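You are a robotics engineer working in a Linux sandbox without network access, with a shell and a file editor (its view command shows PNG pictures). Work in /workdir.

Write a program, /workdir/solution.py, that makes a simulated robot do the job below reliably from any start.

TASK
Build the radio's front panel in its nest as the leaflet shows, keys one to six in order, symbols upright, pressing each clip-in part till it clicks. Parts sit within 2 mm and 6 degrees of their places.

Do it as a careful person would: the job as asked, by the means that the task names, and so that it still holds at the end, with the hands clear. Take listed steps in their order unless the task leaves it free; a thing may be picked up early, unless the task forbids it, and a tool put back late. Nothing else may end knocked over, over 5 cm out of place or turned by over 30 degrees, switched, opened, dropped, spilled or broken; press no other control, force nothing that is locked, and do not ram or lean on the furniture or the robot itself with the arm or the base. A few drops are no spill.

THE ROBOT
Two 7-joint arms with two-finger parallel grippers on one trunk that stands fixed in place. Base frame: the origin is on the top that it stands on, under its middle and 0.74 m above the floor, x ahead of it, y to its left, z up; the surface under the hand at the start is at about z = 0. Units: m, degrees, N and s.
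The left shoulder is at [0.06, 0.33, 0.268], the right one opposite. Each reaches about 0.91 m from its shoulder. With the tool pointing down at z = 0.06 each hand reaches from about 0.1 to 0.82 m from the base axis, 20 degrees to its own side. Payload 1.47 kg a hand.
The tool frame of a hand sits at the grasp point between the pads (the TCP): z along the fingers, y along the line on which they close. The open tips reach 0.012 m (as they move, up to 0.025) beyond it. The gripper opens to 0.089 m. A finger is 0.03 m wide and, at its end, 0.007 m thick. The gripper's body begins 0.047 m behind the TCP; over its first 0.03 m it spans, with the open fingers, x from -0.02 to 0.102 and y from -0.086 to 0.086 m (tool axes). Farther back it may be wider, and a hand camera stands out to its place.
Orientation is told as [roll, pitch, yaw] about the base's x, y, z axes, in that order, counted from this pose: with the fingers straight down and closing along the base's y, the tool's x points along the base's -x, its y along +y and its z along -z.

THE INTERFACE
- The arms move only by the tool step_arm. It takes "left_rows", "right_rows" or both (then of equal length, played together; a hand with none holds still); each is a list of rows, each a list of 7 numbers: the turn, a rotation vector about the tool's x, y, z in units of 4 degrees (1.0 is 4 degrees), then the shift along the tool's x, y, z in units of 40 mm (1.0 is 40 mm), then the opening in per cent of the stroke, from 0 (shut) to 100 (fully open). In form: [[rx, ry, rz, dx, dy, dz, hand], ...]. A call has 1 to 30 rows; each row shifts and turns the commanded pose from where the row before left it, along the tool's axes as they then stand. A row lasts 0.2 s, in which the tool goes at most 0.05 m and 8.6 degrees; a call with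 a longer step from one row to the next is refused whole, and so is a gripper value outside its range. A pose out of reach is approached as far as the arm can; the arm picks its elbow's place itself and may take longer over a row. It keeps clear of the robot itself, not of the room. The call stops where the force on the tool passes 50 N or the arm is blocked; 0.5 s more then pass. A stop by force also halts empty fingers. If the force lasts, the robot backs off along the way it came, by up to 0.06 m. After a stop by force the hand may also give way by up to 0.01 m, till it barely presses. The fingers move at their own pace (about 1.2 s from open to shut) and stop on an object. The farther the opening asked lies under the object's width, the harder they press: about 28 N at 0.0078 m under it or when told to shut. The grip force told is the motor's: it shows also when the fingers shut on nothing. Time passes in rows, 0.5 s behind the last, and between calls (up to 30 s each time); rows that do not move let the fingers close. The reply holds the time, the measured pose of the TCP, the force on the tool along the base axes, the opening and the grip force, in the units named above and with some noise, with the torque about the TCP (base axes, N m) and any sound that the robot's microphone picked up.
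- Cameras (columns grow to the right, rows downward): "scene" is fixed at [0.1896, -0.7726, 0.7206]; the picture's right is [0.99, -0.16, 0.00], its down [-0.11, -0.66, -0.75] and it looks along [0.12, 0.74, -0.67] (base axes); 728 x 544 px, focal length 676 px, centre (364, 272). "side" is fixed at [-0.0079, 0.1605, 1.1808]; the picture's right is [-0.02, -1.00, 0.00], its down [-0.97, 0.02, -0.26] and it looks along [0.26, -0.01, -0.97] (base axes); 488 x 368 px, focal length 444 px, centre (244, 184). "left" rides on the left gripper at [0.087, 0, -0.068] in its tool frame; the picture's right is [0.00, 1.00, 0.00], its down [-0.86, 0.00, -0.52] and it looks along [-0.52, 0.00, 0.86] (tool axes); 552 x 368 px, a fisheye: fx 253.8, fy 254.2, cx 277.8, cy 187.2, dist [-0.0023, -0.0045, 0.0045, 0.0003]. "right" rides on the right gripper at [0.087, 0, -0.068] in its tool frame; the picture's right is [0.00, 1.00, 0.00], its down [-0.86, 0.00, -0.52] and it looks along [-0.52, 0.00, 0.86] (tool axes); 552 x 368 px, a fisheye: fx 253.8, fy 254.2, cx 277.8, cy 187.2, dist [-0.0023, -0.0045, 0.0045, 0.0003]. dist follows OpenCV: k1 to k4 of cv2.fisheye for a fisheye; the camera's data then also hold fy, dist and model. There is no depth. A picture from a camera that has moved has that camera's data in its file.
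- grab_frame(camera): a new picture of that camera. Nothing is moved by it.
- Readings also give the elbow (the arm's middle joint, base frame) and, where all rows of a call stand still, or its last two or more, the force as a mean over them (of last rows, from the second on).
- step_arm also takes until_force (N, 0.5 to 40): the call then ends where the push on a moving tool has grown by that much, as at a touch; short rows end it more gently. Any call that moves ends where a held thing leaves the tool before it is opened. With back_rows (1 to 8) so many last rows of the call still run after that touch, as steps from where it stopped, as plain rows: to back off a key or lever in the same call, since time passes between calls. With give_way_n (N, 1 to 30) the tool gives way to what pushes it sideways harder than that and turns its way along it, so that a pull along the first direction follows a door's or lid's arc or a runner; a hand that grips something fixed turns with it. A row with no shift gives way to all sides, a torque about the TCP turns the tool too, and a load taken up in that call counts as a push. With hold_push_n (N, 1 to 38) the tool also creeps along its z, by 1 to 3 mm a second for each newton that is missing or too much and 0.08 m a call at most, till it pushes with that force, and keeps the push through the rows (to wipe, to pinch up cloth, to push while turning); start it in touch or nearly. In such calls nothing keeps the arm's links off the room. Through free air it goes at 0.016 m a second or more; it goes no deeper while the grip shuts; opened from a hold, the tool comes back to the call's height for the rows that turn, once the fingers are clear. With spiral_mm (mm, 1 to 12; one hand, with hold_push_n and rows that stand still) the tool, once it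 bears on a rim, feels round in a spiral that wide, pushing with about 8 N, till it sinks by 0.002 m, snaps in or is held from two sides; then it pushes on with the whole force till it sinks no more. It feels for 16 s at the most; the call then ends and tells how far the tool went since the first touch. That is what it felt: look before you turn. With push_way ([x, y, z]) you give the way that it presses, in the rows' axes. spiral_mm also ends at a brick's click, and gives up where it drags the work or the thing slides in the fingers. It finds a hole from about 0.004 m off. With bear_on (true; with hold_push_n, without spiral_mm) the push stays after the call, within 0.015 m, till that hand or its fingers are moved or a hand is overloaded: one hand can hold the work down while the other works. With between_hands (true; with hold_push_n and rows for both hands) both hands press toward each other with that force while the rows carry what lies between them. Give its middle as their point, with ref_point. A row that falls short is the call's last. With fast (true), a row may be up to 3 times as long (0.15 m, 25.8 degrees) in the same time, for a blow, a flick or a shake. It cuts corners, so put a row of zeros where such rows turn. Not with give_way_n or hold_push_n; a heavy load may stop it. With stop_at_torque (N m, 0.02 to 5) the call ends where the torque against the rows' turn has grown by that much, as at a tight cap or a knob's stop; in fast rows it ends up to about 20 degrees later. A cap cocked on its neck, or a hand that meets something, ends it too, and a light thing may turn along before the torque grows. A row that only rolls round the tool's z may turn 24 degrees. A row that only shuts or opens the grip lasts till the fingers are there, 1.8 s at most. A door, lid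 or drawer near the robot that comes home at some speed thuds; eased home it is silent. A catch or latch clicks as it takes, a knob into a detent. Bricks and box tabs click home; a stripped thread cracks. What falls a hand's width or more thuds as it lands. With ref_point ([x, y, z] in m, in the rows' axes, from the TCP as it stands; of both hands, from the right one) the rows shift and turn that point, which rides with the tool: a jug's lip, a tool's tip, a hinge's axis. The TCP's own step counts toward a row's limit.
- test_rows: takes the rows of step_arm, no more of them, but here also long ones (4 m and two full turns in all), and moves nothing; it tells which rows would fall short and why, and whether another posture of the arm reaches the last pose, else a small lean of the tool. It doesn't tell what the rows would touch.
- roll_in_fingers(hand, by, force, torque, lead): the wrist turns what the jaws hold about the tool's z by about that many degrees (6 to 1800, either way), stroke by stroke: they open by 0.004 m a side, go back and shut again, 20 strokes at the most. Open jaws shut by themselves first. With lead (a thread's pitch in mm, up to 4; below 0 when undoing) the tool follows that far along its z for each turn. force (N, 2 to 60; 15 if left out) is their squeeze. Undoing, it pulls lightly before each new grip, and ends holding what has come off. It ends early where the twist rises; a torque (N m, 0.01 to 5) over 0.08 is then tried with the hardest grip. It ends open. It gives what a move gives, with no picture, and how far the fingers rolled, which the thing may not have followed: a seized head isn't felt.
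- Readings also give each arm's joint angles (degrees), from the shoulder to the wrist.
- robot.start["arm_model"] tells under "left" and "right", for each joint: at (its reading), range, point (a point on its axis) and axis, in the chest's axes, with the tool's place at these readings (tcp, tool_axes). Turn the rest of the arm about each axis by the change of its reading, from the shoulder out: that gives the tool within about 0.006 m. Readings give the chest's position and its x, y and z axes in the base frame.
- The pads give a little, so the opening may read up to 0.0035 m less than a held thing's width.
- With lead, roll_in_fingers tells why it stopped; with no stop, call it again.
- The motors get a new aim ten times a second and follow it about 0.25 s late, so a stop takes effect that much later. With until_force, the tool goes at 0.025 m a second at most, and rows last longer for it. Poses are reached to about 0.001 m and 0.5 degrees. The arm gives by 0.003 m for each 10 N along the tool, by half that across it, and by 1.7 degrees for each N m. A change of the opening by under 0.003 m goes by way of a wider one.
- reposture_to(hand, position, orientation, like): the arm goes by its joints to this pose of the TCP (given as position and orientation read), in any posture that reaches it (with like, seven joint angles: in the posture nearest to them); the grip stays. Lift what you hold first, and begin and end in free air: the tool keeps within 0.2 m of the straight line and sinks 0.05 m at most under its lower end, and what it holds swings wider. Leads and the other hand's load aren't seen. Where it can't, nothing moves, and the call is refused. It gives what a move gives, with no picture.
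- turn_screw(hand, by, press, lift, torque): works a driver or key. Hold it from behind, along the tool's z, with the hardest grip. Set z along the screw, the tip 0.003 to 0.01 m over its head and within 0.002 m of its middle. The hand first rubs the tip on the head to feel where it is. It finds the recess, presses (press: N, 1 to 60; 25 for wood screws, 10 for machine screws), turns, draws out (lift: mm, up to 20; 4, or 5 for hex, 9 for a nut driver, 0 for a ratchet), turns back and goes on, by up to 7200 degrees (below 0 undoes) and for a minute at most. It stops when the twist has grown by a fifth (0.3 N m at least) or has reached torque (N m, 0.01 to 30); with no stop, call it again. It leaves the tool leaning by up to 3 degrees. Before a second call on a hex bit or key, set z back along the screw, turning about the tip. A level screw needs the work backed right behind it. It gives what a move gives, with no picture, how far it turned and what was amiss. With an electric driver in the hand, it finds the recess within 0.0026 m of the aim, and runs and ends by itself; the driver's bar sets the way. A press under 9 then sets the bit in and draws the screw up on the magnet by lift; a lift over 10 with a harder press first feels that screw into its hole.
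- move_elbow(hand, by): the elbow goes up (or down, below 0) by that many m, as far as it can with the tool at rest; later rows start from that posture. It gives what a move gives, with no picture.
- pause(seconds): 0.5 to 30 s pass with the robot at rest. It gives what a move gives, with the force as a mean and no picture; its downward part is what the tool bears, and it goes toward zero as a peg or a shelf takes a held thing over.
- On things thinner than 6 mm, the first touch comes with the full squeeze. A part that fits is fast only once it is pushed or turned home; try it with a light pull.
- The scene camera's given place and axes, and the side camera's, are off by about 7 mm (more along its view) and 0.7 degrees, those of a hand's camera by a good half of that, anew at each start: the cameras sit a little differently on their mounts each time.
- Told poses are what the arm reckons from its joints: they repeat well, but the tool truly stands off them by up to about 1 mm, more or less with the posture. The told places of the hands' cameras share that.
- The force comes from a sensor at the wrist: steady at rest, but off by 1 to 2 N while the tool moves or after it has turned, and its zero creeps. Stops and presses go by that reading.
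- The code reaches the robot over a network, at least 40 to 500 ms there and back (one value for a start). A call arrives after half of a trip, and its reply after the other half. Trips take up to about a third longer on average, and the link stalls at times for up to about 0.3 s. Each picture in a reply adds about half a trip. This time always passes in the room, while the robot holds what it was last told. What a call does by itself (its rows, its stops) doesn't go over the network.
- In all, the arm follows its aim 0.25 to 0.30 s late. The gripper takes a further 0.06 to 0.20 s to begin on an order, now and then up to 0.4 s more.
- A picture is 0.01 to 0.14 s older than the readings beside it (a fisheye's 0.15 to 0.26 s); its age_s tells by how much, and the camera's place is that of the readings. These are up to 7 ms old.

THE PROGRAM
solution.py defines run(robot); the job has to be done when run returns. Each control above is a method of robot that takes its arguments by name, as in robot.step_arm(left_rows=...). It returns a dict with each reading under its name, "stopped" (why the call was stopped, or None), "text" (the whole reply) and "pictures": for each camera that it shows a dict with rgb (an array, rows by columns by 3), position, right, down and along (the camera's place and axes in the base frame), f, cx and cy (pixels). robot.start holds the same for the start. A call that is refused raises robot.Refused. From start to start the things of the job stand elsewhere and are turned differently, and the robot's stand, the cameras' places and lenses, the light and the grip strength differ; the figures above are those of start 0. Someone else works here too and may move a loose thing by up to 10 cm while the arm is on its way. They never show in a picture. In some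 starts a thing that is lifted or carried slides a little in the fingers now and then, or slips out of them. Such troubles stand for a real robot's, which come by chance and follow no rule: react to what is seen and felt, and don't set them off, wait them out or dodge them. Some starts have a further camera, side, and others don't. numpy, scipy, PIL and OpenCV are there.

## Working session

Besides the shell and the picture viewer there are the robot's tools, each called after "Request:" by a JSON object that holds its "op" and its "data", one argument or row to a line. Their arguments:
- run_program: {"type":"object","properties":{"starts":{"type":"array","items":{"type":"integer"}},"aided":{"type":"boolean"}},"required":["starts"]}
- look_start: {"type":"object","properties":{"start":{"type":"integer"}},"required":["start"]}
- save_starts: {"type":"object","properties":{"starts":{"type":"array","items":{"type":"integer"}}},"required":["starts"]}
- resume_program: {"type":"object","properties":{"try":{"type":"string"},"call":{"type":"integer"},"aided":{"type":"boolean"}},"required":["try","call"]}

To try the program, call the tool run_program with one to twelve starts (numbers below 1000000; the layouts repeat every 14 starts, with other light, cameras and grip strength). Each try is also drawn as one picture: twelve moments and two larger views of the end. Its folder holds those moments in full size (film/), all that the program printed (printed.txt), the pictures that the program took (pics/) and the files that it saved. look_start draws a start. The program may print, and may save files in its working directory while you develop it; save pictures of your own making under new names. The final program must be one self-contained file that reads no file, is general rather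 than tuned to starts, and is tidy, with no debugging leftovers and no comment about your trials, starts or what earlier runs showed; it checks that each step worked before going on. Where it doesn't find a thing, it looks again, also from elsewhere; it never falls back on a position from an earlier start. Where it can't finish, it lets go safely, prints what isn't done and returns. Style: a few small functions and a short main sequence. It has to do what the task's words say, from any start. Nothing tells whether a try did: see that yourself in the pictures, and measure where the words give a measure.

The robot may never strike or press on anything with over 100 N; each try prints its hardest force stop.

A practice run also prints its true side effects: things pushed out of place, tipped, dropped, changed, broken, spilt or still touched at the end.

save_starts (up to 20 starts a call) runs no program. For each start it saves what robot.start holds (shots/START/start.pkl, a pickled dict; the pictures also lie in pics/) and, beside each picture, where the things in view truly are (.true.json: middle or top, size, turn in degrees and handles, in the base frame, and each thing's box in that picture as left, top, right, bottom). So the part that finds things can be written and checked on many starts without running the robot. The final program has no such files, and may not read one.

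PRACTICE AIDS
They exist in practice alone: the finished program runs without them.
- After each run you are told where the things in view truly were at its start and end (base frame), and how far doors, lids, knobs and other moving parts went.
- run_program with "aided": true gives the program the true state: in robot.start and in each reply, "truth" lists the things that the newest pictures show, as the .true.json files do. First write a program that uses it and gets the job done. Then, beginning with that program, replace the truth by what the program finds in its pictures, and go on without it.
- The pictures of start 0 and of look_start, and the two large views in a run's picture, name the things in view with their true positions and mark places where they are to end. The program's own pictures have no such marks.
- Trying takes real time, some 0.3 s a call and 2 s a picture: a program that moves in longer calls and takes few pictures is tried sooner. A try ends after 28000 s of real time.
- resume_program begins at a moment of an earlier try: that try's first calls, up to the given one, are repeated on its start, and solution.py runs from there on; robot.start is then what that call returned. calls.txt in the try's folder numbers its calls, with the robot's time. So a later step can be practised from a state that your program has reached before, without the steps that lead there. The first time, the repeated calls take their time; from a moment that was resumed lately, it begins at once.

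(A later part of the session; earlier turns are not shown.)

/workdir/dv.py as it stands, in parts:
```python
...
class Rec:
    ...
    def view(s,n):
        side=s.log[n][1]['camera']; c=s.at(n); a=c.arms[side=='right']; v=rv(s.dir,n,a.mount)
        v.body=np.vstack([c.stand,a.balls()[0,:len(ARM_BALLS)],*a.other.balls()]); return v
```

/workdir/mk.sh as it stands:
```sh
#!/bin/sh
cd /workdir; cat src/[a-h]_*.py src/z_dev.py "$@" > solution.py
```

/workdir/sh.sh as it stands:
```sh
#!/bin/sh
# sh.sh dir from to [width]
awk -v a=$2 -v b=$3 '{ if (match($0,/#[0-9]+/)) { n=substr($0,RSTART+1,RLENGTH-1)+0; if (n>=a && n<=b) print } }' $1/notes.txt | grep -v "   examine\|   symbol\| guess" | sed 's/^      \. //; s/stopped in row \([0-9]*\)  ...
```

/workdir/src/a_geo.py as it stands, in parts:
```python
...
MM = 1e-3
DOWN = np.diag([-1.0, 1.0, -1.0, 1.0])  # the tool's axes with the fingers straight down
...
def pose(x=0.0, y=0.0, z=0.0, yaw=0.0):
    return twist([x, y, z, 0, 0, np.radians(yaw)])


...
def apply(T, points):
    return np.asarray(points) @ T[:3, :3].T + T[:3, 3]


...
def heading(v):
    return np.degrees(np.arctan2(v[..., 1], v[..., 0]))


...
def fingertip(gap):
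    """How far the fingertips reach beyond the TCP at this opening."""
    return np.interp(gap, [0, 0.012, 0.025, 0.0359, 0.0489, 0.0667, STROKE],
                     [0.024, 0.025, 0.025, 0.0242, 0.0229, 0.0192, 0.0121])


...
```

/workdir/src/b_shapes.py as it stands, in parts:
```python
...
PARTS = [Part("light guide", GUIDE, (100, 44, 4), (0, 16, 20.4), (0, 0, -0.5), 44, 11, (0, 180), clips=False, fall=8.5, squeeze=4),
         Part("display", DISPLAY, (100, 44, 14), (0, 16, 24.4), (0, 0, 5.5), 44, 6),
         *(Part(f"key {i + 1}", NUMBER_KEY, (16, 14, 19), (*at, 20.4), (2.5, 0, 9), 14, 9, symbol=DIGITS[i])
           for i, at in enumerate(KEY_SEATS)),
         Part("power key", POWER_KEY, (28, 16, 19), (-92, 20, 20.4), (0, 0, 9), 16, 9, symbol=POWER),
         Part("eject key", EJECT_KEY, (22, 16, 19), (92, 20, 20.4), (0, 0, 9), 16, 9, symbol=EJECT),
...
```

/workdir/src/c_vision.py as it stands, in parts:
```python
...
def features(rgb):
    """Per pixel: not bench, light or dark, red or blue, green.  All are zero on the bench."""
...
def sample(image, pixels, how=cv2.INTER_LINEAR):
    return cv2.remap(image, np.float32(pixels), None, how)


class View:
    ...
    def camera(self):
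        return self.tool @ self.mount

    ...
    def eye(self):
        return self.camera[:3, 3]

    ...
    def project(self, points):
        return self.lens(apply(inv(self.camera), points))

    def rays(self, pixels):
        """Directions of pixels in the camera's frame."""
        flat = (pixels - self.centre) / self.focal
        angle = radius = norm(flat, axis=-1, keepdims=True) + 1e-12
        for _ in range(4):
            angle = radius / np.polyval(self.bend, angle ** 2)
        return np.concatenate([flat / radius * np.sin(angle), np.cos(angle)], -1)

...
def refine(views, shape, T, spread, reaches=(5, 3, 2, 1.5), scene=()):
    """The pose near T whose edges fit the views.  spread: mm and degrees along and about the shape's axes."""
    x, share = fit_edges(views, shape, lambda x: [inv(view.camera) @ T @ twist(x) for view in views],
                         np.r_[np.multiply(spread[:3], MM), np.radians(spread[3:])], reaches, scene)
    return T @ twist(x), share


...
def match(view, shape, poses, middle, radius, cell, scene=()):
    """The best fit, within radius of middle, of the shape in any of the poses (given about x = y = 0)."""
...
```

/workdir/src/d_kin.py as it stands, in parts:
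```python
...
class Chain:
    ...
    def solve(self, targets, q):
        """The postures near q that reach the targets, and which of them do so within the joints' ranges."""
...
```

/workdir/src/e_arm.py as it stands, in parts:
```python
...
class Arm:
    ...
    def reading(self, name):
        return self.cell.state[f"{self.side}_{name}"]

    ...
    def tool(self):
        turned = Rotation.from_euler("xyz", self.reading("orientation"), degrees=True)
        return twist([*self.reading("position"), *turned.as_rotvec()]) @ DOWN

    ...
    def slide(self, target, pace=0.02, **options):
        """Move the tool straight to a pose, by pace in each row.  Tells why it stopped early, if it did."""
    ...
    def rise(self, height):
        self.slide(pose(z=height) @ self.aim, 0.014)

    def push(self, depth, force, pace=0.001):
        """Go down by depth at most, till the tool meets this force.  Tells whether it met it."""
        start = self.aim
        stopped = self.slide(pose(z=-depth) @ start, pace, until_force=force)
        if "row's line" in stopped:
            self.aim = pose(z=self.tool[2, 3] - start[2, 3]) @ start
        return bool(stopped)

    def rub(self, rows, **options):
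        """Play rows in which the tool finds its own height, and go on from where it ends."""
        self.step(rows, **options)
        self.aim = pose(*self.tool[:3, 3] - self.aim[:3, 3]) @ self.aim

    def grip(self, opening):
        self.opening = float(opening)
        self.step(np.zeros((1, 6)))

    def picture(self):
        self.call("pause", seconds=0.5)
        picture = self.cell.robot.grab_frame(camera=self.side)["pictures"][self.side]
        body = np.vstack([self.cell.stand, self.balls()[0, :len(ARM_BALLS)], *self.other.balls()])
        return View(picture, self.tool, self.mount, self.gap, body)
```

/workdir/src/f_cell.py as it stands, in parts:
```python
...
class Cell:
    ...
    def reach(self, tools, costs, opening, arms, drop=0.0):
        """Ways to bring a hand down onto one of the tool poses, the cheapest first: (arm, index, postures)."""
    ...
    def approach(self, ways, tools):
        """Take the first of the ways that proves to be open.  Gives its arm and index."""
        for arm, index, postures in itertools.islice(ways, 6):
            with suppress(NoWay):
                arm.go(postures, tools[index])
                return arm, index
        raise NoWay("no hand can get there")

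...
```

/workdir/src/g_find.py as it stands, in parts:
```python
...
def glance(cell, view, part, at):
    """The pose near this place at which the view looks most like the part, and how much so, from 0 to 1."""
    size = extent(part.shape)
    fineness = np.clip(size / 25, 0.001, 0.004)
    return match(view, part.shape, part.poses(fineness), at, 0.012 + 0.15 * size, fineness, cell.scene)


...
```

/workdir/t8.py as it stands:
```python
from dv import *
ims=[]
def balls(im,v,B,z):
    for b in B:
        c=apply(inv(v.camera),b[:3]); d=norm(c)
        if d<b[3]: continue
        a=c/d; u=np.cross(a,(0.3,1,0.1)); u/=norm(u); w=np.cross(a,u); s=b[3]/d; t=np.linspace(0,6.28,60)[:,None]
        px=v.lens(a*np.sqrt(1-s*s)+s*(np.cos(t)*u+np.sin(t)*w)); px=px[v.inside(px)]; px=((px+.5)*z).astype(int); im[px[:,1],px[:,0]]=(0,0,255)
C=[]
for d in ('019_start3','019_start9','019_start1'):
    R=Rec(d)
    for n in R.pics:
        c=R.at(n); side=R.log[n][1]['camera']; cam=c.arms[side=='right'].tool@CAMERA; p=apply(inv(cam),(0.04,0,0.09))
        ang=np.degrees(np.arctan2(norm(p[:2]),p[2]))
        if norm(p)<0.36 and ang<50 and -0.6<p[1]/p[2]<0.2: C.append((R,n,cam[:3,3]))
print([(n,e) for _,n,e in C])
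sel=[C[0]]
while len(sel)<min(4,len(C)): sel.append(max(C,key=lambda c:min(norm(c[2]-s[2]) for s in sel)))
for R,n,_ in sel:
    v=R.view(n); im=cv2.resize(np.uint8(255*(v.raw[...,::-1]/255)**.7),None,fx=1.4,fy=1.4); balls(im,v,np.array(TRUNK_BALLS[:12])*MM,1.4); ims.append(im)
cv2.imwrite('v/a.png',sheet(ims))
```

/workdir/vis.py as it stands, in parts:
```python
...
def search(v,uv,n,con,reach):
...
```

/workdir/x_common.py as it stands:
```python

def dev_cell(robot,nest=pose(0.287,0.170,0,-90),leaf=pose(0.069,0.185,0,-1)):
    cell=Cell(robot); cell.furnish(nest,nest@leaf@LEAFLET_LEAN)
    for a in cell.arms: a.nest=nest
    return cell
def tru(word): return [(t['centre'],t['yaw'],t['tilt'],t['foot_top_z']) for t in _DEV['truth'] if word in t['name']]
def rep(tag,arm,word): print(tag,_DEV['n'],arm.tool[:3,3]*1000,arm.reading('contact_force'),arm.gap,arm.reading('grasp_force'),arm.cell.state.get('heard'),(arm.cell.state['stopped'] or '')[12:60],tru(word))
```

View /workdir/v/a.png

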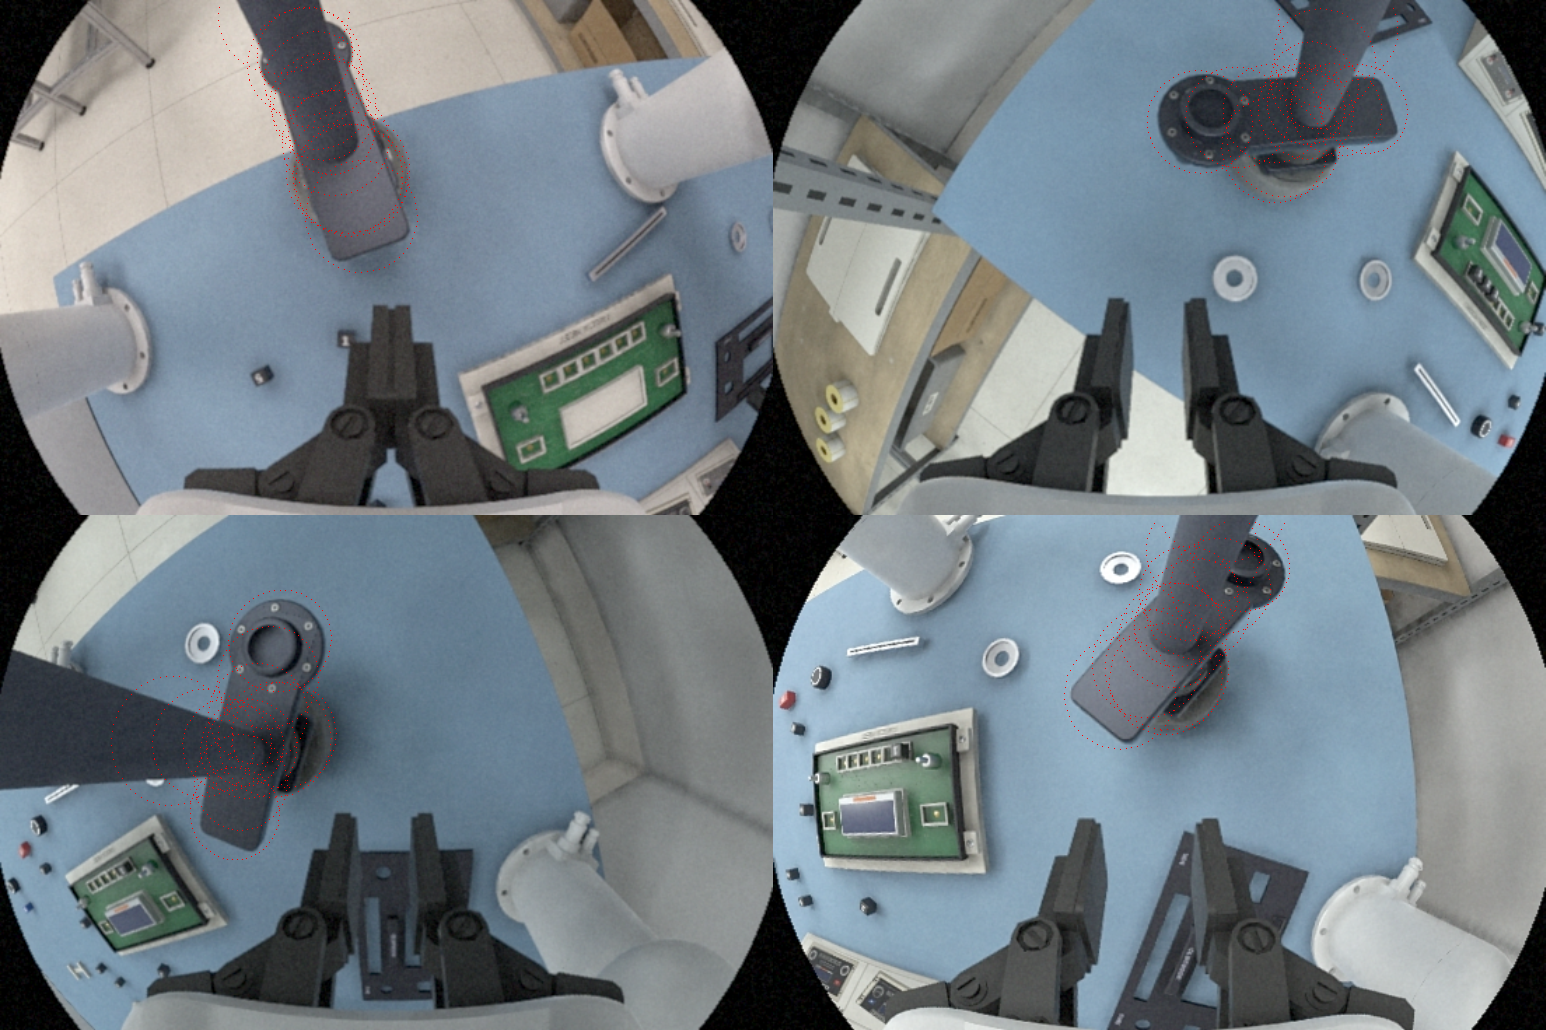

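```bash
cd /workdir && cat >> t8.py <<'E'
def tri(vs,px):
    A=np.zeros((3,3));b=np.zeros(3);L=[]
    for v,p in zip(vs,px):
        r=v.camera[:3,:3]@v.rays((np.array(p)+.5)/1.4-.5); P=np.eye(3)-np.outer(r,r); A+=P;b+=P@v.eye;L.append((P,v.eye))
    x=np.linalg.solve(A,b); return x*1000,[round(norm(P@(x-e))*1000,1) for P,e in L]
vs=[R.view(n) for R,n,_ in sel]
print(tri(vs,[(333,259),(624,139),(200,314),(296,179)]),tri(vs,[(409,238),(612,77),(262,335),(358,228)]))
print(tri(vs[1:3],[(433,119),(279,132)]))
ims=[]
for v in (vs[0],vs[3]):
    Y,Z=np.meshgrid(np.arange(-80,80,0.2),np.arange(30,-50,-0.2)); P=np.dstack([np.full_like(Y,15),Y,Z])*MM
    im=np.uint8(255*(np.clip(sample(v.rgb,v.project(apply(v.tool,P)),cv2.INTER_CUBIC),0,255)[...,::-1]/255)**.6).copy()
    im[::50,::2]=(0,0,255); im[::2,::50]=(0,0,255); ims.append(im); print(v.state[v.side+'_finger_gap'])
cv2.imwrite('v/a.png',np.hstack(ims))
E
python3 t8.py | tail -4
```

```text
(array([ 71.82, -26.15, 104.26]), [np.float64(1.5), np.float64(2.1), np.float64(1.4), np.float64(1.3)]) (array([ 72.95,  26.56, 106.85]), [np.float64(2.9), np.float64(5.7), np.float64(5.3), np.float64(2.9)])
(array([-80.21,   1.22,  99.97]), [np.float64(0.2), np.float64(0.2)])
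0.0
0.0304
```

View /workdir/v/a.png

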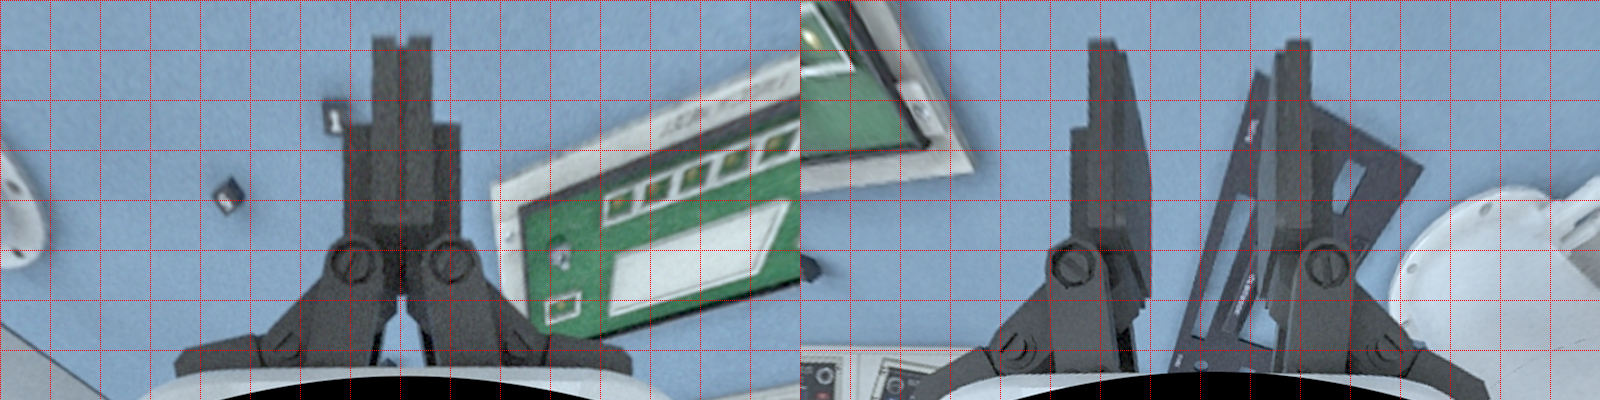

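```bash
cd /workdir && ./sh.sh runs/019_start4 391 395 150;  ./sh.sh runs/019_start4 287 294 150; ./sh.sh runs/019_start0 293 298 170; grep -h " down\| hover" runs/019_start[01]/notes.txt | cut -c1-100 | sed 's/<.*>//' | paste - - | cut -c1-150
```

```text
#391 783.5 step l [264.9 169.1  78.7] [-0.2, -0.1, 90.3] F[-0.2, 0.1, -1.2] g11.9/26.0  
#392 784.5 step l [264.6 169.3  75.3] [-0.2, -0.1, 90.3] F[-0.3, 0.1, -1.2] g11.9/26.0  
#393 789.1 step l [264.9 169.6  60. ] [-0.2, -0.1, 90.2] F[0.1, 0.5, 0.5] g11.9/25.3 UF19 snap
789s #393  down [ 0.03  0.28 -0.6 ] snap  TRUE [287. 170.  37.] -90.0 0
#394 790.9 step l [264.9 169.6  60. ] [-0.3, -0.1, 90.2] F[-0.1, 0.3, -0.3] g15.7/0.0  pop
#395 792.3 step l [264.5 169.5  99.7] [-0.3, 0.0, 90.2] F[-0.3, 0.1, -0.2] g15.7/0.1  
792s #395  done snappop  TRUE [287. 170.  37.] -90.0 0
792s #395 == slot trim 
590s #287  held <-0.2 0.2 -0.0 | 0.0 0.0 0.0> 0.478 exp <240.7 158.2 81.9 | -0.0 0.2 -90.2>  TRUE [241. 158.  82.] -90.0 0
#288 593.3 step l [241.5 153.6  69.8] [0.0, -15.3, 89.9] F[-0.3, -0.2, -0.3] g13.9/24.3  
#289 594.4 step l [241.6 153.8  66.4] [0.0, -15.4, 89.9] F[-0.2, 0.2, -0.2] g13.9/24.6  
#290 598.1 step l [241.4 154.   57.7] [0.0, -15.4, 89.9] F[-0.4, 0.4, 1.0] g13.9/24.6 UF14 pop
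598s #290  down [0.55 0.35 0.9 ] pop  TRUE [241. 159.  31.] -90.0 0
#291 600.4 step l [241.1 153.8  56.6] [0.1, -15.7, 89.9] F[0.0, -0.1, 1.1] g13.9/24.5 UF7 i 
600s #291  more <-0.1 -0.3 0.2 | -0.1 -0.5 0.1> 15 pop
#292 602.9 step l [241.2 153.9  56.3] [0.1, -15.6, 89.9] F[-1.3, 1.1, 3.3] g13.9/25.0 UF9 i snap
603s #292  more <-0.1 -0.4 0.5 | -0.1 -0.4 0.1> 21 popsnap
#293 604.5 step l [241.  154.1  56.3] [0.1, -15.5, 89.9] F[0.1, -0.1, 0.0] g17.1/0.0  
#294 606.1 step l [241.4 155.1  99.4] [0.0, -15.0, 89.9] F[-0.1, -0.1, -0.2] g17.1/0.0  
606s #294  done popsnap  TRUE [241. 159.  30.] -90.0 0
606s #294 == key 5 
#293 571.3 step l [398.1 552.2  57.6] [0.2, 0.1, 179.1] F[-0.2, -0.3, 0.0] g22.1/0.1  
#294 573.8 step l [398.3 552.5  32.2] [0.2, 0.2, 179.1] F[-0.2, -0.1, 0.2] g22.1/0.1  
#295 575.1 step l [398.3 552.4  32.3] [0.2, 0.2, 179.1] F[0.4, -0.1, 0.0] g11.9/26.0  
#296 577.1 step l [397.9 552.1 104.4] [0.1, 0.1, 179.1] F[0.2, 0.2, -1.5] g11.9/26.1  
#297 578.3 repo l [397.4 552.  114.6] [0.1, 0.2, 179.1] F[0.3, 0.1, -1.4] g11.9/26.3  
#298 581.2 repo l [367.9 270.4 117.4] [0.0, 0.4, -125.3] F[0.2, -0.2, 0.1] g2.4/0.1 stopped (left hand): the held thing left the tool; the commanded pose is now the measu
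581s #298 TROUBLE it is not in the fingers  TRUE [411. 495.  15.] -179.0 5
581s #298 == bezel 
106s #55  hover  0.964 right 5  TRUE [ 390. -192.   12.] -108.0 0	123s #65  down [0.34 0.63 7.8 ]   TRUE [303. 171.  30.] -89.0 0
237s #102  hover  0.730 right 5  TRUE [408. 137.   7.] 68.0 0	256s #112  down [-0.06  0.56 -0.4 ] snap  TRUE [303. 170.  31.] -90.0 0
276s #124  hover  0.958 right 0  TRUE [149.  -5.  10.] -47.0 0	294s #134  down [0.6  0.43 0.9 ]   TRUE [241. 225.  31.] -90.0 0
309s #145  hover  0.938 right 0  TRUE [434.  45.  10.] -74.0 0	326s #155  down [0.33 0.4  2.7 ]   TRUE [241. 203.  31.] -90.0 0
358s #168  hover  0.958 left 0  TRUE [ 205. -154.   10.] -109.0 0	376s #178  down [ 0.03 -0.27 -0.2 ] snap  TRUE [241. 181.  30.] -90.0 0
390s #188  hover  0.944 right 0  TRUE [200.  10.  10.] -120.0 0	409s #199  down [0.2  0.32 0.8 ]   TRUE [241. 159.  31.] -90.0 1
424s #209  hover  0.958 right 0  TRUE [ 291. -115.   10.] -72.0 0	443s #219  down [ 0.33 -0.02  0.7 ]   TRUE [241. 137.  31.] -90.0 0
457s #229  hover  0.901 right 0  TRUE [244. -78.  10.] -91.0 0	475s #239  down [0.16 0.56 0.9 ]   TRUE [241. 115.  31.] -90.0 0
488s #249  hover  0.966 right 0  TRUE [175. -52.  10.] -65.0 0	507s #260  down [ 0.61 -0.26  2.2 ] snap  TRUE [307. 262.  30.] -90.0 0
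528s #272  hover  0.938 left 5  TRUE [ 174. -232.   10.] 47.0 0	548s #282  down [0.47 0.03 0.8 ]   TRUE [307.  78.  31.] -90.0 0
570s #292  hover  0.865 left 0  TRUE [398. 531.   9.] 180.0 0	607s #308  hover  0.656 left 5  TRUE [411. 495.  15.] -179.0 5
631s #318  hover  0.647 left 5  TRUE [411. 495.  15.] -179.0 5	117s #56  hover  0.917 right 5  TRUE [ 616. -361.   12.] -58.0 0
136s #66  down [ 0.3  -0.36  8.8 ]   TRUE [ 307. -162.   31.] -45.0 0	164s #79  hover  0.768 right 0  TRUE [ 709. -264.    7.] 179.0 0
186s #90  down [ 0.19  0.15 -0.3 ] snap  TRUE [ 306. -160.   31.] -45.0 0	202s #100  hover  0.958 right 0  TRUE [ 389. -352.   10.] -96.0 0
221s #110  down [0.73 0.38 0.7 ]   TRUE [ 224. -165.   31.] -45.0 0	470s #214  hover  0.789 left 5  TRUE [ 426. -120.   10.] -76.0 0
490s #224  down [-0.14 -0.35  0.8 ]   TRUE [ 239. -181.   31.] -45.0 0	516s #236  hover  0.958 right 0  TRUE [ 537. -275.   10.] -133.0 
535s #246  down [ 0.26  0.07 -0.5 ] snap  TRUE [ 255. -197.   30.] -45.0 0	920s #419  hover  0.936 right 0  TRUE [ 353. -388.   10.] -72.0 0
939s #429  down [ 0.21 -0.09 -0.5 ] snap  TRUE [ 270. -212.   30.] -45.0 0	953s #438  hover  0.958 right 5  TRUE [ 420. -291.   10.] 37.0 0
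973s #448  down [0.5  0.53 0.6 ]   TRUE [ 286. -228.   31.] -45.0 0	990s #458  hover  0.873 right 5  TRUE [ 547. -230.   10.] -40.0 0
1010s #468  down [0.06 0.08 0.5 ]   TRUE [ 302. -243.   31.] -45.0 0	1027s #479  hover  0.944 right 5  TRUE [ 347. -455.   10.] -30.0 0
1048s #489  down [ 0.15  0.72 -0.5 ] snap  TRUE [244. -93.  30.] -45.0 0	1070s #501  hover  0.778 right 5  TRUE [ 511. -491.   10.] -45.0 0
1091s #511  down [0.2  0.11 0.7 ]   TRUE [ 375. -223.   31.] -45.0 0	1150s #531  hover  0.929 right 5  TRUE [188. 206.   9.] 20.0 0
1173s #542  down [-0.14  0.73 -0.5 ] snap  TRUE [ 295. -172.   37.] -45.0 0	
```

```bash
cd /workdir && cat > x3.py <<'E'
def dev_main(robot):
    cell=dev_cell(robot); cell.arms[0].picture()
    for a in cell.arms: a.grip(0)
    for word,idx,ang,L,h,frac in (('five',0,-72+90,14,19,0.3),('three',0,-109,16,19,0.3),('trim',0,56+90,10,12,0.3),('knob',1,180,31,19,0.3)):
        for k in range(4):
            c,yaw,tilt,ft=tru(word if word!='knob' else 'fascia')[idx]
            if abs(ft[1]*1000-h)>1: L,h=h,L
            d=frac*L
            tools=np.array([pose(*c[:2],h*MM+fingertip(0),ang)@pose((L/2-d+7)*MM,yaw=y)@DOWN for y in (90,-90)])
            arm,i=cell.approach(cell.reach(tools,0,0,cell.arms,0.04),pose(z=0.04)@tools)
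            arm.slide(pose(z=0.006)@tools[i]); arm.push(0.012,2.5); z=arm.tool[2,3]-fingertip(0)
            arm.rise(-0.0012); F=arm.reading('contact_force')
            u=np.array([np.cos(np.radians(ang)),np.sin(np.radians(ang)),0])
            arm.slide(pose(*u*(d+h+4)*MM)@arm.aim,0.002); arm.rise(0.04)
            print(word,L,h,'touch %.1f'%(z*1000),F,c,yaw,tilt,'->',tru(word if word!='knob' else 'fascia')[idx],cell.sounds)
E
./mk.sh x_common.py x3.py
```

```text
(no output)
```

Request:
{"op": "run_program", "data": {
  "starts": [14],
  "aided": true
}}

```text
start 14: the program ran to its end; ended at 214 s after 102 calls; force stops 0; side effects: none; picture: runs/020_start14/film.png
truly, at the start (base frame, m): white light guide middle [0.39, -0.192, 0.012], turned -108.0 degrees; silver knob ring middle [0.168, 0.331, 0.004], turned -47.0 degrees; silver knob ring middle [0.135, 0.424, 0.004], turned -3.0 degrees; display middle [0.408, 0.137, 0.007], turned 68.0 degrees; number one key middle [0.149, -0.005, 0.01], turned -47.0 degrees; number two key middle [0.434, 0.045, 0.01], turned -74.0 degrees; number three key middle [0.205, -0.154, 0.01], turned -109.0 degrees; number four key middle [0.2, 0.01, 0.01], turned -120.0 degrees; number five key middle [0.291, -0.115, 0.01], turned -72.0 degrees; number six key middle [0.244, -0.078, 0.01], turned -91.0 degrees; red power key middle [0.175, -0.052, 0.01], turned -65.0 degrees; blue eject key middle [0.174, -0.232, 0.01], turned 47.0 degrees; black bezel middle [0.398, 0.531, 0.009], turned 180.0 degrees; silver slot trim middle [0.361, 0.382, 0.006], turned 56.0 degrees; black fascia knob middle [0.156, 0.078, 0.01], turned 6.0 degrees; black fascia knob middle [0.4, -0.369, 0.01],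 turned -71.0 degrees
truly, at the end (base frame, m): white light guide middle [0.39, -0.192, 0.012], turned -108.0 degrees; silver knob ring middle [0.168, 0.331, 0.004], turned -47.0 degrees; silver knob ring middle [0.135, 0.424, 0.004], turned -3.0 degrees; display middle [0.408, 0.137, 0.007], turned 68.0 degrees; number one key middle [0.149, -0.005, 0.01], turned -47.0 degrees; number two key middle [0.434, 0.045, 0.01], turned -74.0 degrees; number three key middle [0.207, -0.149, 0.01], turned -109.0 degrees; number four key middle [0.2, 0.01, 0.01], turned -120.0 degrees; number five key middle [0.287, -0.117, 0.01], turned -73.0 degrees; number six key middle [0.244, -0.078, 0.01], turned -91.0 degrees; red power key middle [0.175, -0.052, 0.01], turned -65.0 degrees; blue eject key middle [0.174, -0.232, 0.01], turned 47.0 degrees; black bezel middle [0.398, 0.531, 0.009], turned 180.0 degrees; silver slot trim middle [0.364, 0.383, 0.006], turned 56.0 degrees; black fascia knob middle [0.156, 0.078, 0.01], turned 6.0 degrees; black fascia knob middle [0.35, -0.369, 0.01], turned -69.0 degrees
five 14 19 touch 18.9 [0.5, 0.2, 1.4] [0.291, -0.115, 0.01] -72.0 0 -> ([0.29, -0.115, 0.01], -73.0, 0, [0.0, 0.019]) 
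five 14 19 touch 18.4 [0.4, 0.4, 1.2] [0.29, -0.115, 0.01] -73.0 0 -> ([0.289, -0.116, 0.01], -72.0, 0, [0.0, 0.019]) 
five 14 19 touch 18.6 [0.7, -0.1, 1.7] [0.289, -0.116, 0.01] -72.0 0 -> ([0.288, -0.116, 0.01], -73.0, 0, [0.0, 0.019]) 
five 14 19 touch 18.7 [0.2, 0.2, 0.9] [0.288, -0.116, 0.01] -73.0 0 -> ([0.287, -0.117, 0.01], -73.0, 0, [0.0, 0.019]) 
three 16 19 touch 19.2 [-0.3, 0.1, 2.6] [0.205, -0.154, 0.01] -109.0 0 -> ([0.206, -0.152, 0.01], -109.0, 0, [0.0, 0.019]) 
three 16 19 touch 19.4 [-0.4, -0.3, 2.6] [0.206, -0.152, 0.01] -109.0 0 -> ([0.206, -0.152, 0.01], -109.0, 0, [0.0, 0.019]) 
three 16 19 touch 19.3 [0.2, -0.8, 1.7] [0.206, -0.152, 0.01] -109.0 0 -> ([0.206, -0.151, 0.01], -109.0, 0, [0.0, 0.019]) 
three 16 19 touch 19.4 [-0.8, 0.4, 2.5] [0.206, -0.151, 0.01] -109.0 0 -> ([0.207, -0.149, 0.01], -109.0, 0, [0.0, 0.019]) 
trim 10 12 touch 12.1 [-1.2, -0.1, 3.0] [0.361, 0.382, 0.006] 56.0 0 -> ([0.362, 0.383, 0.006], 56.0, 0, [0.0, 0.012]) 
trim 10 12 touch 12.1 [-1.1, -0.5, 2.5] [0.362, 0.383, 0.006] 56.0 0 -> ([0.362, 0.383, 0.006], 56.0, 0, [0.0, 0.012]) 
trim 10 12 touch 11.8 [-0.4, 0.5, 1.9] [0.362, 0.383, 0.006] 56.0 0 -> ([0.363, 0.383, 0.006], 56.0, 0, [0.0, 0.012]) 
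trim 10 12 touch 12.3 [-0.6, -0.1, 2.7] [0.363, 0.383, 0.006] 56.0 0 -> ([0.364, 0.383, 0.006], 56.0, 0, [0.0, 0.012]) 
knob 31 19 touch 19.0 [-0.6, 0.0, 2.9] [0.4, -0.369, 0.01] -71.0 0 -> ([0.394, -0.369, 0.01], -71.0, 0, [0.0, 0.019]) 
knob 31 19 touch 19.1 [-0.6, 0.1, 2.6] [0.394, -0.369, 0.01] -71.0 0 -> ([0.361, -0.369, 0.01], -71.0, 0, [0.0, 0.019]) 
knob 31 19 touch 19.0 [-0.8, 0.1, 2.7] [0.361, -0.369, 0.01] -71.0 0 -> ([0.355, -0.369, 0.01], -70.0, 0, [0.0, 0.019]) 
knob 31 19 touch 19.1 [-0.7, 0.2, 2.7] [0.355, -0.369, 0.01] -70.0 0 -> ([0.35, -0.369, 0.01], -69.0, 0, [0.0, 0.019]) 
dev: robot time 213.3 real 334 cpu 4
```

```bash
cd /workdir && cat > x3.py <<'E'
def dev_main(robot):
    cell=dev_cell(robot); cell.arms[0].picture()
    for a in cell.arms: a.grip(0)
    for word,idx,ang,L,h,frac in (('five',0,-72+90,14,19,0.3),('three',0,-109,16,19,0.3),('trim',0,56+90,10,12,0.3),('knob',1,180,31,19,0.3)):
        for k in range(4):
            c,yaw,tilt,ft=tru(word if word!='knob' else 'fascia')[idx]
            if abs(ft[1]*1000-h)>1: L,h=h,L
            d=frac*h
            tools=np.array([pose(*c[:2],h*MM+fingertip(0),ang)@pose((L/2-d+7)*MM,yaw=y)@DOWN for y in (90,-90)])
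            arm,i=cell.approach(cell.reach(tools,0,0,cell.arms,0.04),pose(z=0.04)@tools)
            arm.slide(pose(z=0.006)@tools[i]); arm.push(0.012,2.5); z=arm.tool[2,3]-fingertip(0)
            arm.rise(-0.002); F=arm.reading('contact_force')
            u=np.array([np.cos(np.radians(ang)),np.sin(np.radians(ang)),0])
            a=np.linspace(0,np.arctan2(L,h)+0.15,14)-np.arctan(frac); path=np.hypot(h,d)*MM*(np.outer(np.sin(a),u)+np.outer(np.cos(a),(0,0,1)))
            path=np.vstack([path,np.linspace(path[-1],path[-1]+u*h*0.7*MM,8)])
            arm.rub(np.c_[np.zeros((len(path)-1,3)),np.diff(path,axis=0)@arm.aim[:3,:3]/0.04]); arm.rise(0.045)
            print(word,L,h,'touch %.1f'%(z*1000),F[2],c,yaw,tilt,'->',tru(word if word!='knob' else 'fascia')[idx][:3],cell.sounds)
E
./mk.sh x_common.py x3.py
```

```text
(no output)
```

Request:
{"op": "run_program", "data": {
  "starts": [14],
  "aided": true
}}

```text
start 14: the program ran to its end; ended at 238 s after 102 calls; force stops 0; side effects: none; picture: runs/021_start14/film.png
truly, at the start (base frame, m): white light guide middle [0.39, -0.192, 0.012], turned -108.0 degrees; silver knob ring middle [0.168, 0.331, 0.004], turned -47.0 degrees; silver knob ring middle [0.135, 0.424, 0.004], turned -3.0 degrees; display middle [0.408, 0.137, 0.007], turned 68.0 degrees; number one key middle [0.149, -0.005, 0.01], turned -47.0 degrees; number two key middle [0.434, 0.045, 0.01], turned -74.0 degrees; number three key middle [0.205, -0.154, 0.01], turned -109.0 degrees; number four key middle [0.2, 0.01, 0.01], turned -120.0 degrees; number five key middle [0.291, -0.115, 0.01], turned -72.0 degrees; number six key middle [0.244, -0.078, 0.01], turned -91.0 degrees; red power key middle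 [0.175, -0.052, 0.01], turned -65.0 degrees; blue eject key middle [0.174, -0.232, 0.01], turned 47.0 degrees; black bezel middle [0.398, 0.531, 0.009], turned 180.0 degrees; silver slot trim middle [0.361, 0.382, 0.006], turned 56.0 degrees; black fascia knob middle [0.156, 0.078, 0.01], turned 6.0 degrees; black fascia knob middle [0.4, -0.369, 0.01], turned -71.0 degrees
truly, at the end (base frame, m): white light guide middle [0.39, -0.192, 0.012], turned -108.0 degrees; silver knob ring middle [0.168, 0.331, 0.004], turned -47.0 degrees; silver knob ring middle [0.135, 0.424, 0.004], turned -3.0 degrees; display middle [0.408, 0.137, 0.007], turned 68.0 degrees; number one key middle [0.149, -0.005, 0.01], turned -47.0 degrees; number two key middle [0.434, 0.045, 0.01], turned -74.0 degrees; number three key middle [0.204, -0.156, 0.008], turned -109.0 degrees; number four key middle [0.2, 0.01, 0.01], turned -120.0 degrees; number five key middle [0.299, -0.113, 0.007], turned -72.0 degrees; number six key middle [0.244, -0.078, 0.01], turned -91.0 degrees; red power key middle [0.175, -0.052, 0.01], turned -65.0 degrees; blue eject key middle [0.169, -0.303, 0.01], turned 42.0 degrees; black bezel middle [0.398, 0.531, 0.009], turned 180.0 degrees; silver slot trim middle [0.363, 0.383, 0.006], turned 56.0 degrees; black fascia knob middle [0.156, 0.078, 0.01], turned 6.0 degrees; black fascia knob middle [0.382, -0.368, 0.01], turned -69.0 degrees
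five 14 19 touch 19.0 4.2 [0.291, -0.115, 0.01] -72.0 0 -> ([0.301, -0.112, 0.007], -72.0, 90) 
five 19 14 touch 13.3 2.7 [0.301, -0.112, 0.007] -72.0 90 -> ([0.3, -0.113, 0.007], -72.0, 90) 
five 19 14 touch 13.6 2.3 [0.3, -0.113, 0.007] -72.0 90 -> ([0.299, -0.113, 0.007], -72.0, 90) 
five 19 14 touch 13.6 2.8 [0.299, -0.113, 0.007] -72.0 90 -> ([0.299, -0.113, 0.007], -72.0, 90) 
three 16 19 touch 19.3 3.5 [0.205, -0.154, 0.01] -109.0 0 -> ([0.203, -0.16, 0.008], 71.0, 90) 
three 19 16 touch 16.5 3.5 [0.203, -0.16, 0.008] 71.0 90 -> ([0.203, -0.158, 0.008], 71.0, 90) 
three 19 16 touch 16.0 2.7 [0.203, -0.158, 0.008] 71.0 90 -> ([0.203, -0.157, 0.008], 71.0, 90) 
three 19 16 touch 16.4 3.0 [0.203, -0.157, 0.008] 71.0 90 -> ([0.204, -0.156, 0.008], -109.0, 90) 
trim 10 12 touch 12.4 4.9 [0.361, 0.382, 0.006] 56.0 0 -> ([0.361, 0.382, 0.006], 56.0, 0) 
trim 10 12 touch 12.3 5.8 [0.361, 0.382, 0.006] 56.0 0 -> ([0.362, 0.383, 0.006], 56.0, 0) 
trim 10 12 touch 12.2 5.4 [0.362, 0.383, 0.006] 56.0 0 -> ([0.362, 0.383, 0.006], 56.0, 0) 
trim 10 12 touch 12.0 5.4 [0.362, 0.383, 0.006] 56.0 0 -> ([0.363, 0.383, 0.006], 56.0, 0) 
knob 31 19 touch 19.1 5.1 [0.4, -0.369, 0.01] -71.0 0 -> ([0.395, -0.369, 0.01], -71.0, 0) 
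knob 31 19 touch 19.2 5.2 [0.395, -0.369, 0.01] -71.0 0 -> ([0.391, -0.368, 0.01], -70.0, 0) 
knob 31 19 touch 19.1 5.2 [0.391, -0.368, 0.01] -70.0 0 -> ([0.387, -0.368, 0.01], -70.0, 0) 
knob 31 19 touch 19.1 5.4 [0.387, -0.368, 0.01] -70.0 0 -> ([0.382, -0.368, 0.01], -69.0, 0) 
dev: robot time 238.0 real 318 cpu 4
```

```bash
cd /workdir && cat > t9.py <<'E'
from dv import *
import re
ims=[];C=[]
for d in ('019_start0','019_start1','019_start4','019_start3'):
    R=Rec(d)
    for l in open(R.dir+'/notes.txt'):
        m=re.match(r'\d+s #(\d+)  close <(\S+) (\S+)',l)
        if m:
            n=int(m[1]); at=np.array([float(m[2]),float(m[3]),9.5])*MM; v=R.view(n)
            t=[t for t in v.truth if 'key' in t['name'] and norm(at[:2]-t['centre'][:2])<.006]
            if t: C.append((R,n,v,at,t[0]))
NAMES={"power key": "power", "eject key": "eject",**{f"key {i + 1}": w for i, w in enumerate("one two three four five six".split())}}
print(len(C))
for R,n,v,at,t in C:
    part=next(p for p in PARTS if p.name in NAMES and NAMES[p.name] in t['name']); T,s=glance(R.cell,v,part,at)
    e=lambda T:round((heading(T[:3,0])-t['yaw']+45)%90-45)
    out=[]
    for re_ in ((5,3,2,1.5),(5,5,4,3,3,2,1.5)):
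        T2,sh=refine([v],part.shape,T,(3,3,0,0,0,15),re_,R.cell.scene); out.append((e(T2),round(float(sh),2)))
    if abs(e(T))>6 or sh<0.7:
        print(R.dir[-6:],n,part.name,round(s,2),e(T),out); u=v.project(at).astype(int)
        f=v.features[u[1]-45:u[1]+45,u[0]-45:u[0]+45,0]; ims.append(np.vstack([cv2.resize(np.uint8(np.clip(v.rgb,0,255))[u[1]-45:u[1]+45,u[0]-45:u[0]+45,::-1],None,fx=2,fy=2),cv2.resize(np.uint8(np.dstack([f]*3)*255),None,fx=2,fy=2)]))
cv2.imwrite('v/a.png',np.hstack(ims[:8]))
E
python3 t9.py
```

```text
41
start0 117 key 3 0.81 19 [(1, 0.45), (0, 0.46)]
start0 120 key 1 0.84 -3 [(0, 0.49), (0, 0.51)]
start0 141 key 2 0.84 -16 [(-11, 0.48), (-8, 0.46)]
start0 205 key 5 0.85 -8 [(0, 0.46), (1, 0.46)]
start0 225 key 6 0.83 1 [(0, 0.55), (0, 0.55)]
start1 117 key 2 0.81 -24 [(-5, 0.45), (-1, 0.94)]
start1 153 key 6 0.85 0 [(-1, 0.62), (-1, 0.61)]
start1 177 key 4 0.83 12 [(14, 0.49), (15, 0.54)]
start1 210 key 2 0.8 -4 [(-10, 0.61), (-10, 0.61)]
start1 252 key 4 0.8 -28 [(0, 0.82), (0, 0.8)]
start1 337 key 6 0.86 0 [(-3, 0.55), (-3, 0.55)]
start1 343 key 4 0.81 -28 [(0, 0.94), (0, 0.94)]
start1 349 key 5 0.86 -7 [(0, 0.92), (0, 0.92)]
start1 415 key 4 0.84 2 [(-8, 0.37), (-1, 0.42)]
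start1 434 key 5 0.85 -7 [(-1, 0.8), (-1, 0.82)]
start1 454 key 6 0.79 0 [(0, 0.59), (0, 0.62)]
start4 119 key 2 0.83 1 [(0, 0.69), (0, 0.69)]
start4 160 key 4 0.82 -12 [(1, 0.45), (1, 0.42)]
start4 166 key 5 0.83 9 [(10, 0.49), (1, 0.56)]
start4 213 key 6 0.83 -15 [(-10, 0.47), (0, 0.55)]
start4 276 key 4 0.83 -2 [(-9, 0.36), (-10, 0.31)]
start4 297 key 5 0.78 -1 [(0, 0.52), (0, 0.52)]
start4 318 key 6 0.76 -25 [(0, 0.96), (0, 0.96)]
```

View /workdir/v/a.png

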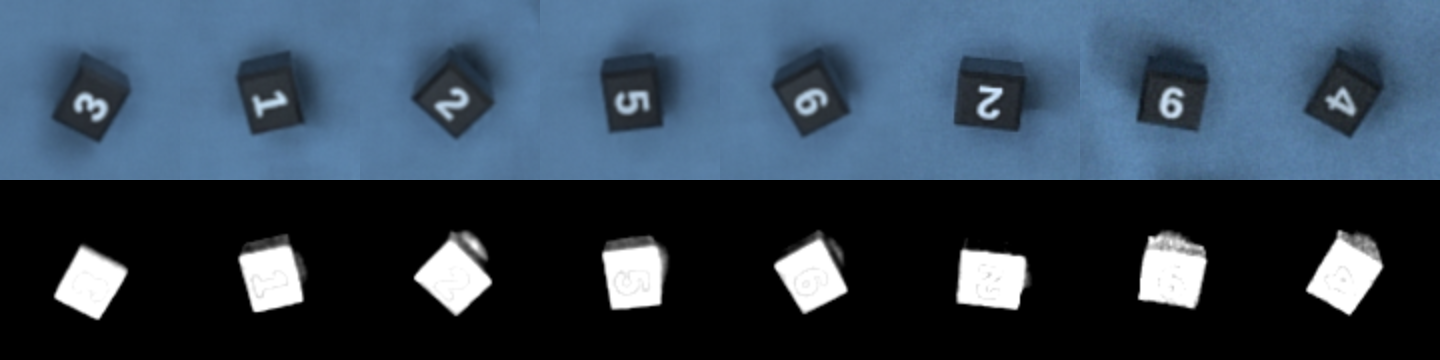

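```bash
cd /workdir && cat > held.py <<'E'
import re,sys,glob,numpy as np
for d in sorted(glob.glob(f'/workdir/runs/{sys.argv[1]}*')):
    out=[]
    for l in open(d+'/notes.txt'):
        if '== ' in l: name=l.split('== ')[1].strip()
        m=re.search(r'#(\d+)  held <(\S+) (\S+) (\S+) \| (\S+) (\S+) (\S+)> (\S+) exp <(\S+) (\S+) (\S+) \| \S+ \S+ (\S+)>',l)
        if m:
            e=np.array([float(m[i]) for i in (9,10,11)]); T=[(np.array(a.split(),float),float(y),int(t)) for a,y,t in re.findall(r'TRUE \[(.*?)\] (\S+) (\d+)',l)]
            if not T: continue
            c,y,t=min(T,key=lambda x:np.linalg.norm(x[0]-e)); dd=c-e
            if np.abs(dd).max()>1.6 or t>2 or float(m[8])<0.4: out.append(f'{name}#{m[1]} true{np.round(dd,1)} tilt{t} seen({m[2]},{m[3]},{m[4]}) {m[8]}')
            else: out.append('.')
    print(d[-11:],' '.join(out))
E
python3 held.py 019
```

```text
/019_start0 . . . . . . key 5#216 true[0.3 1.2 0.6] tilt0 seen(-0.3,-0.0,-0.0) 0.333 . power key#257 true[ 0.6  0.2 -2.5] tilt0 seen(-1.3,-0.0,-0.0) 0.562 .
/019_start1 . . . . . . key 5#445 true[0.  0.  0.2] tilt0 seen(0.3,0.0,0.0) 0.364 . . . .
/019_start3 . .
/019_start4 . . . . . . . . . . bezel#390 true[ 0.3 -0.5  0.7] tilt0 seen(-0.2,-0.2,0.0) 0.391 . . . . .
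/019_start8 
/019_start9 .
```

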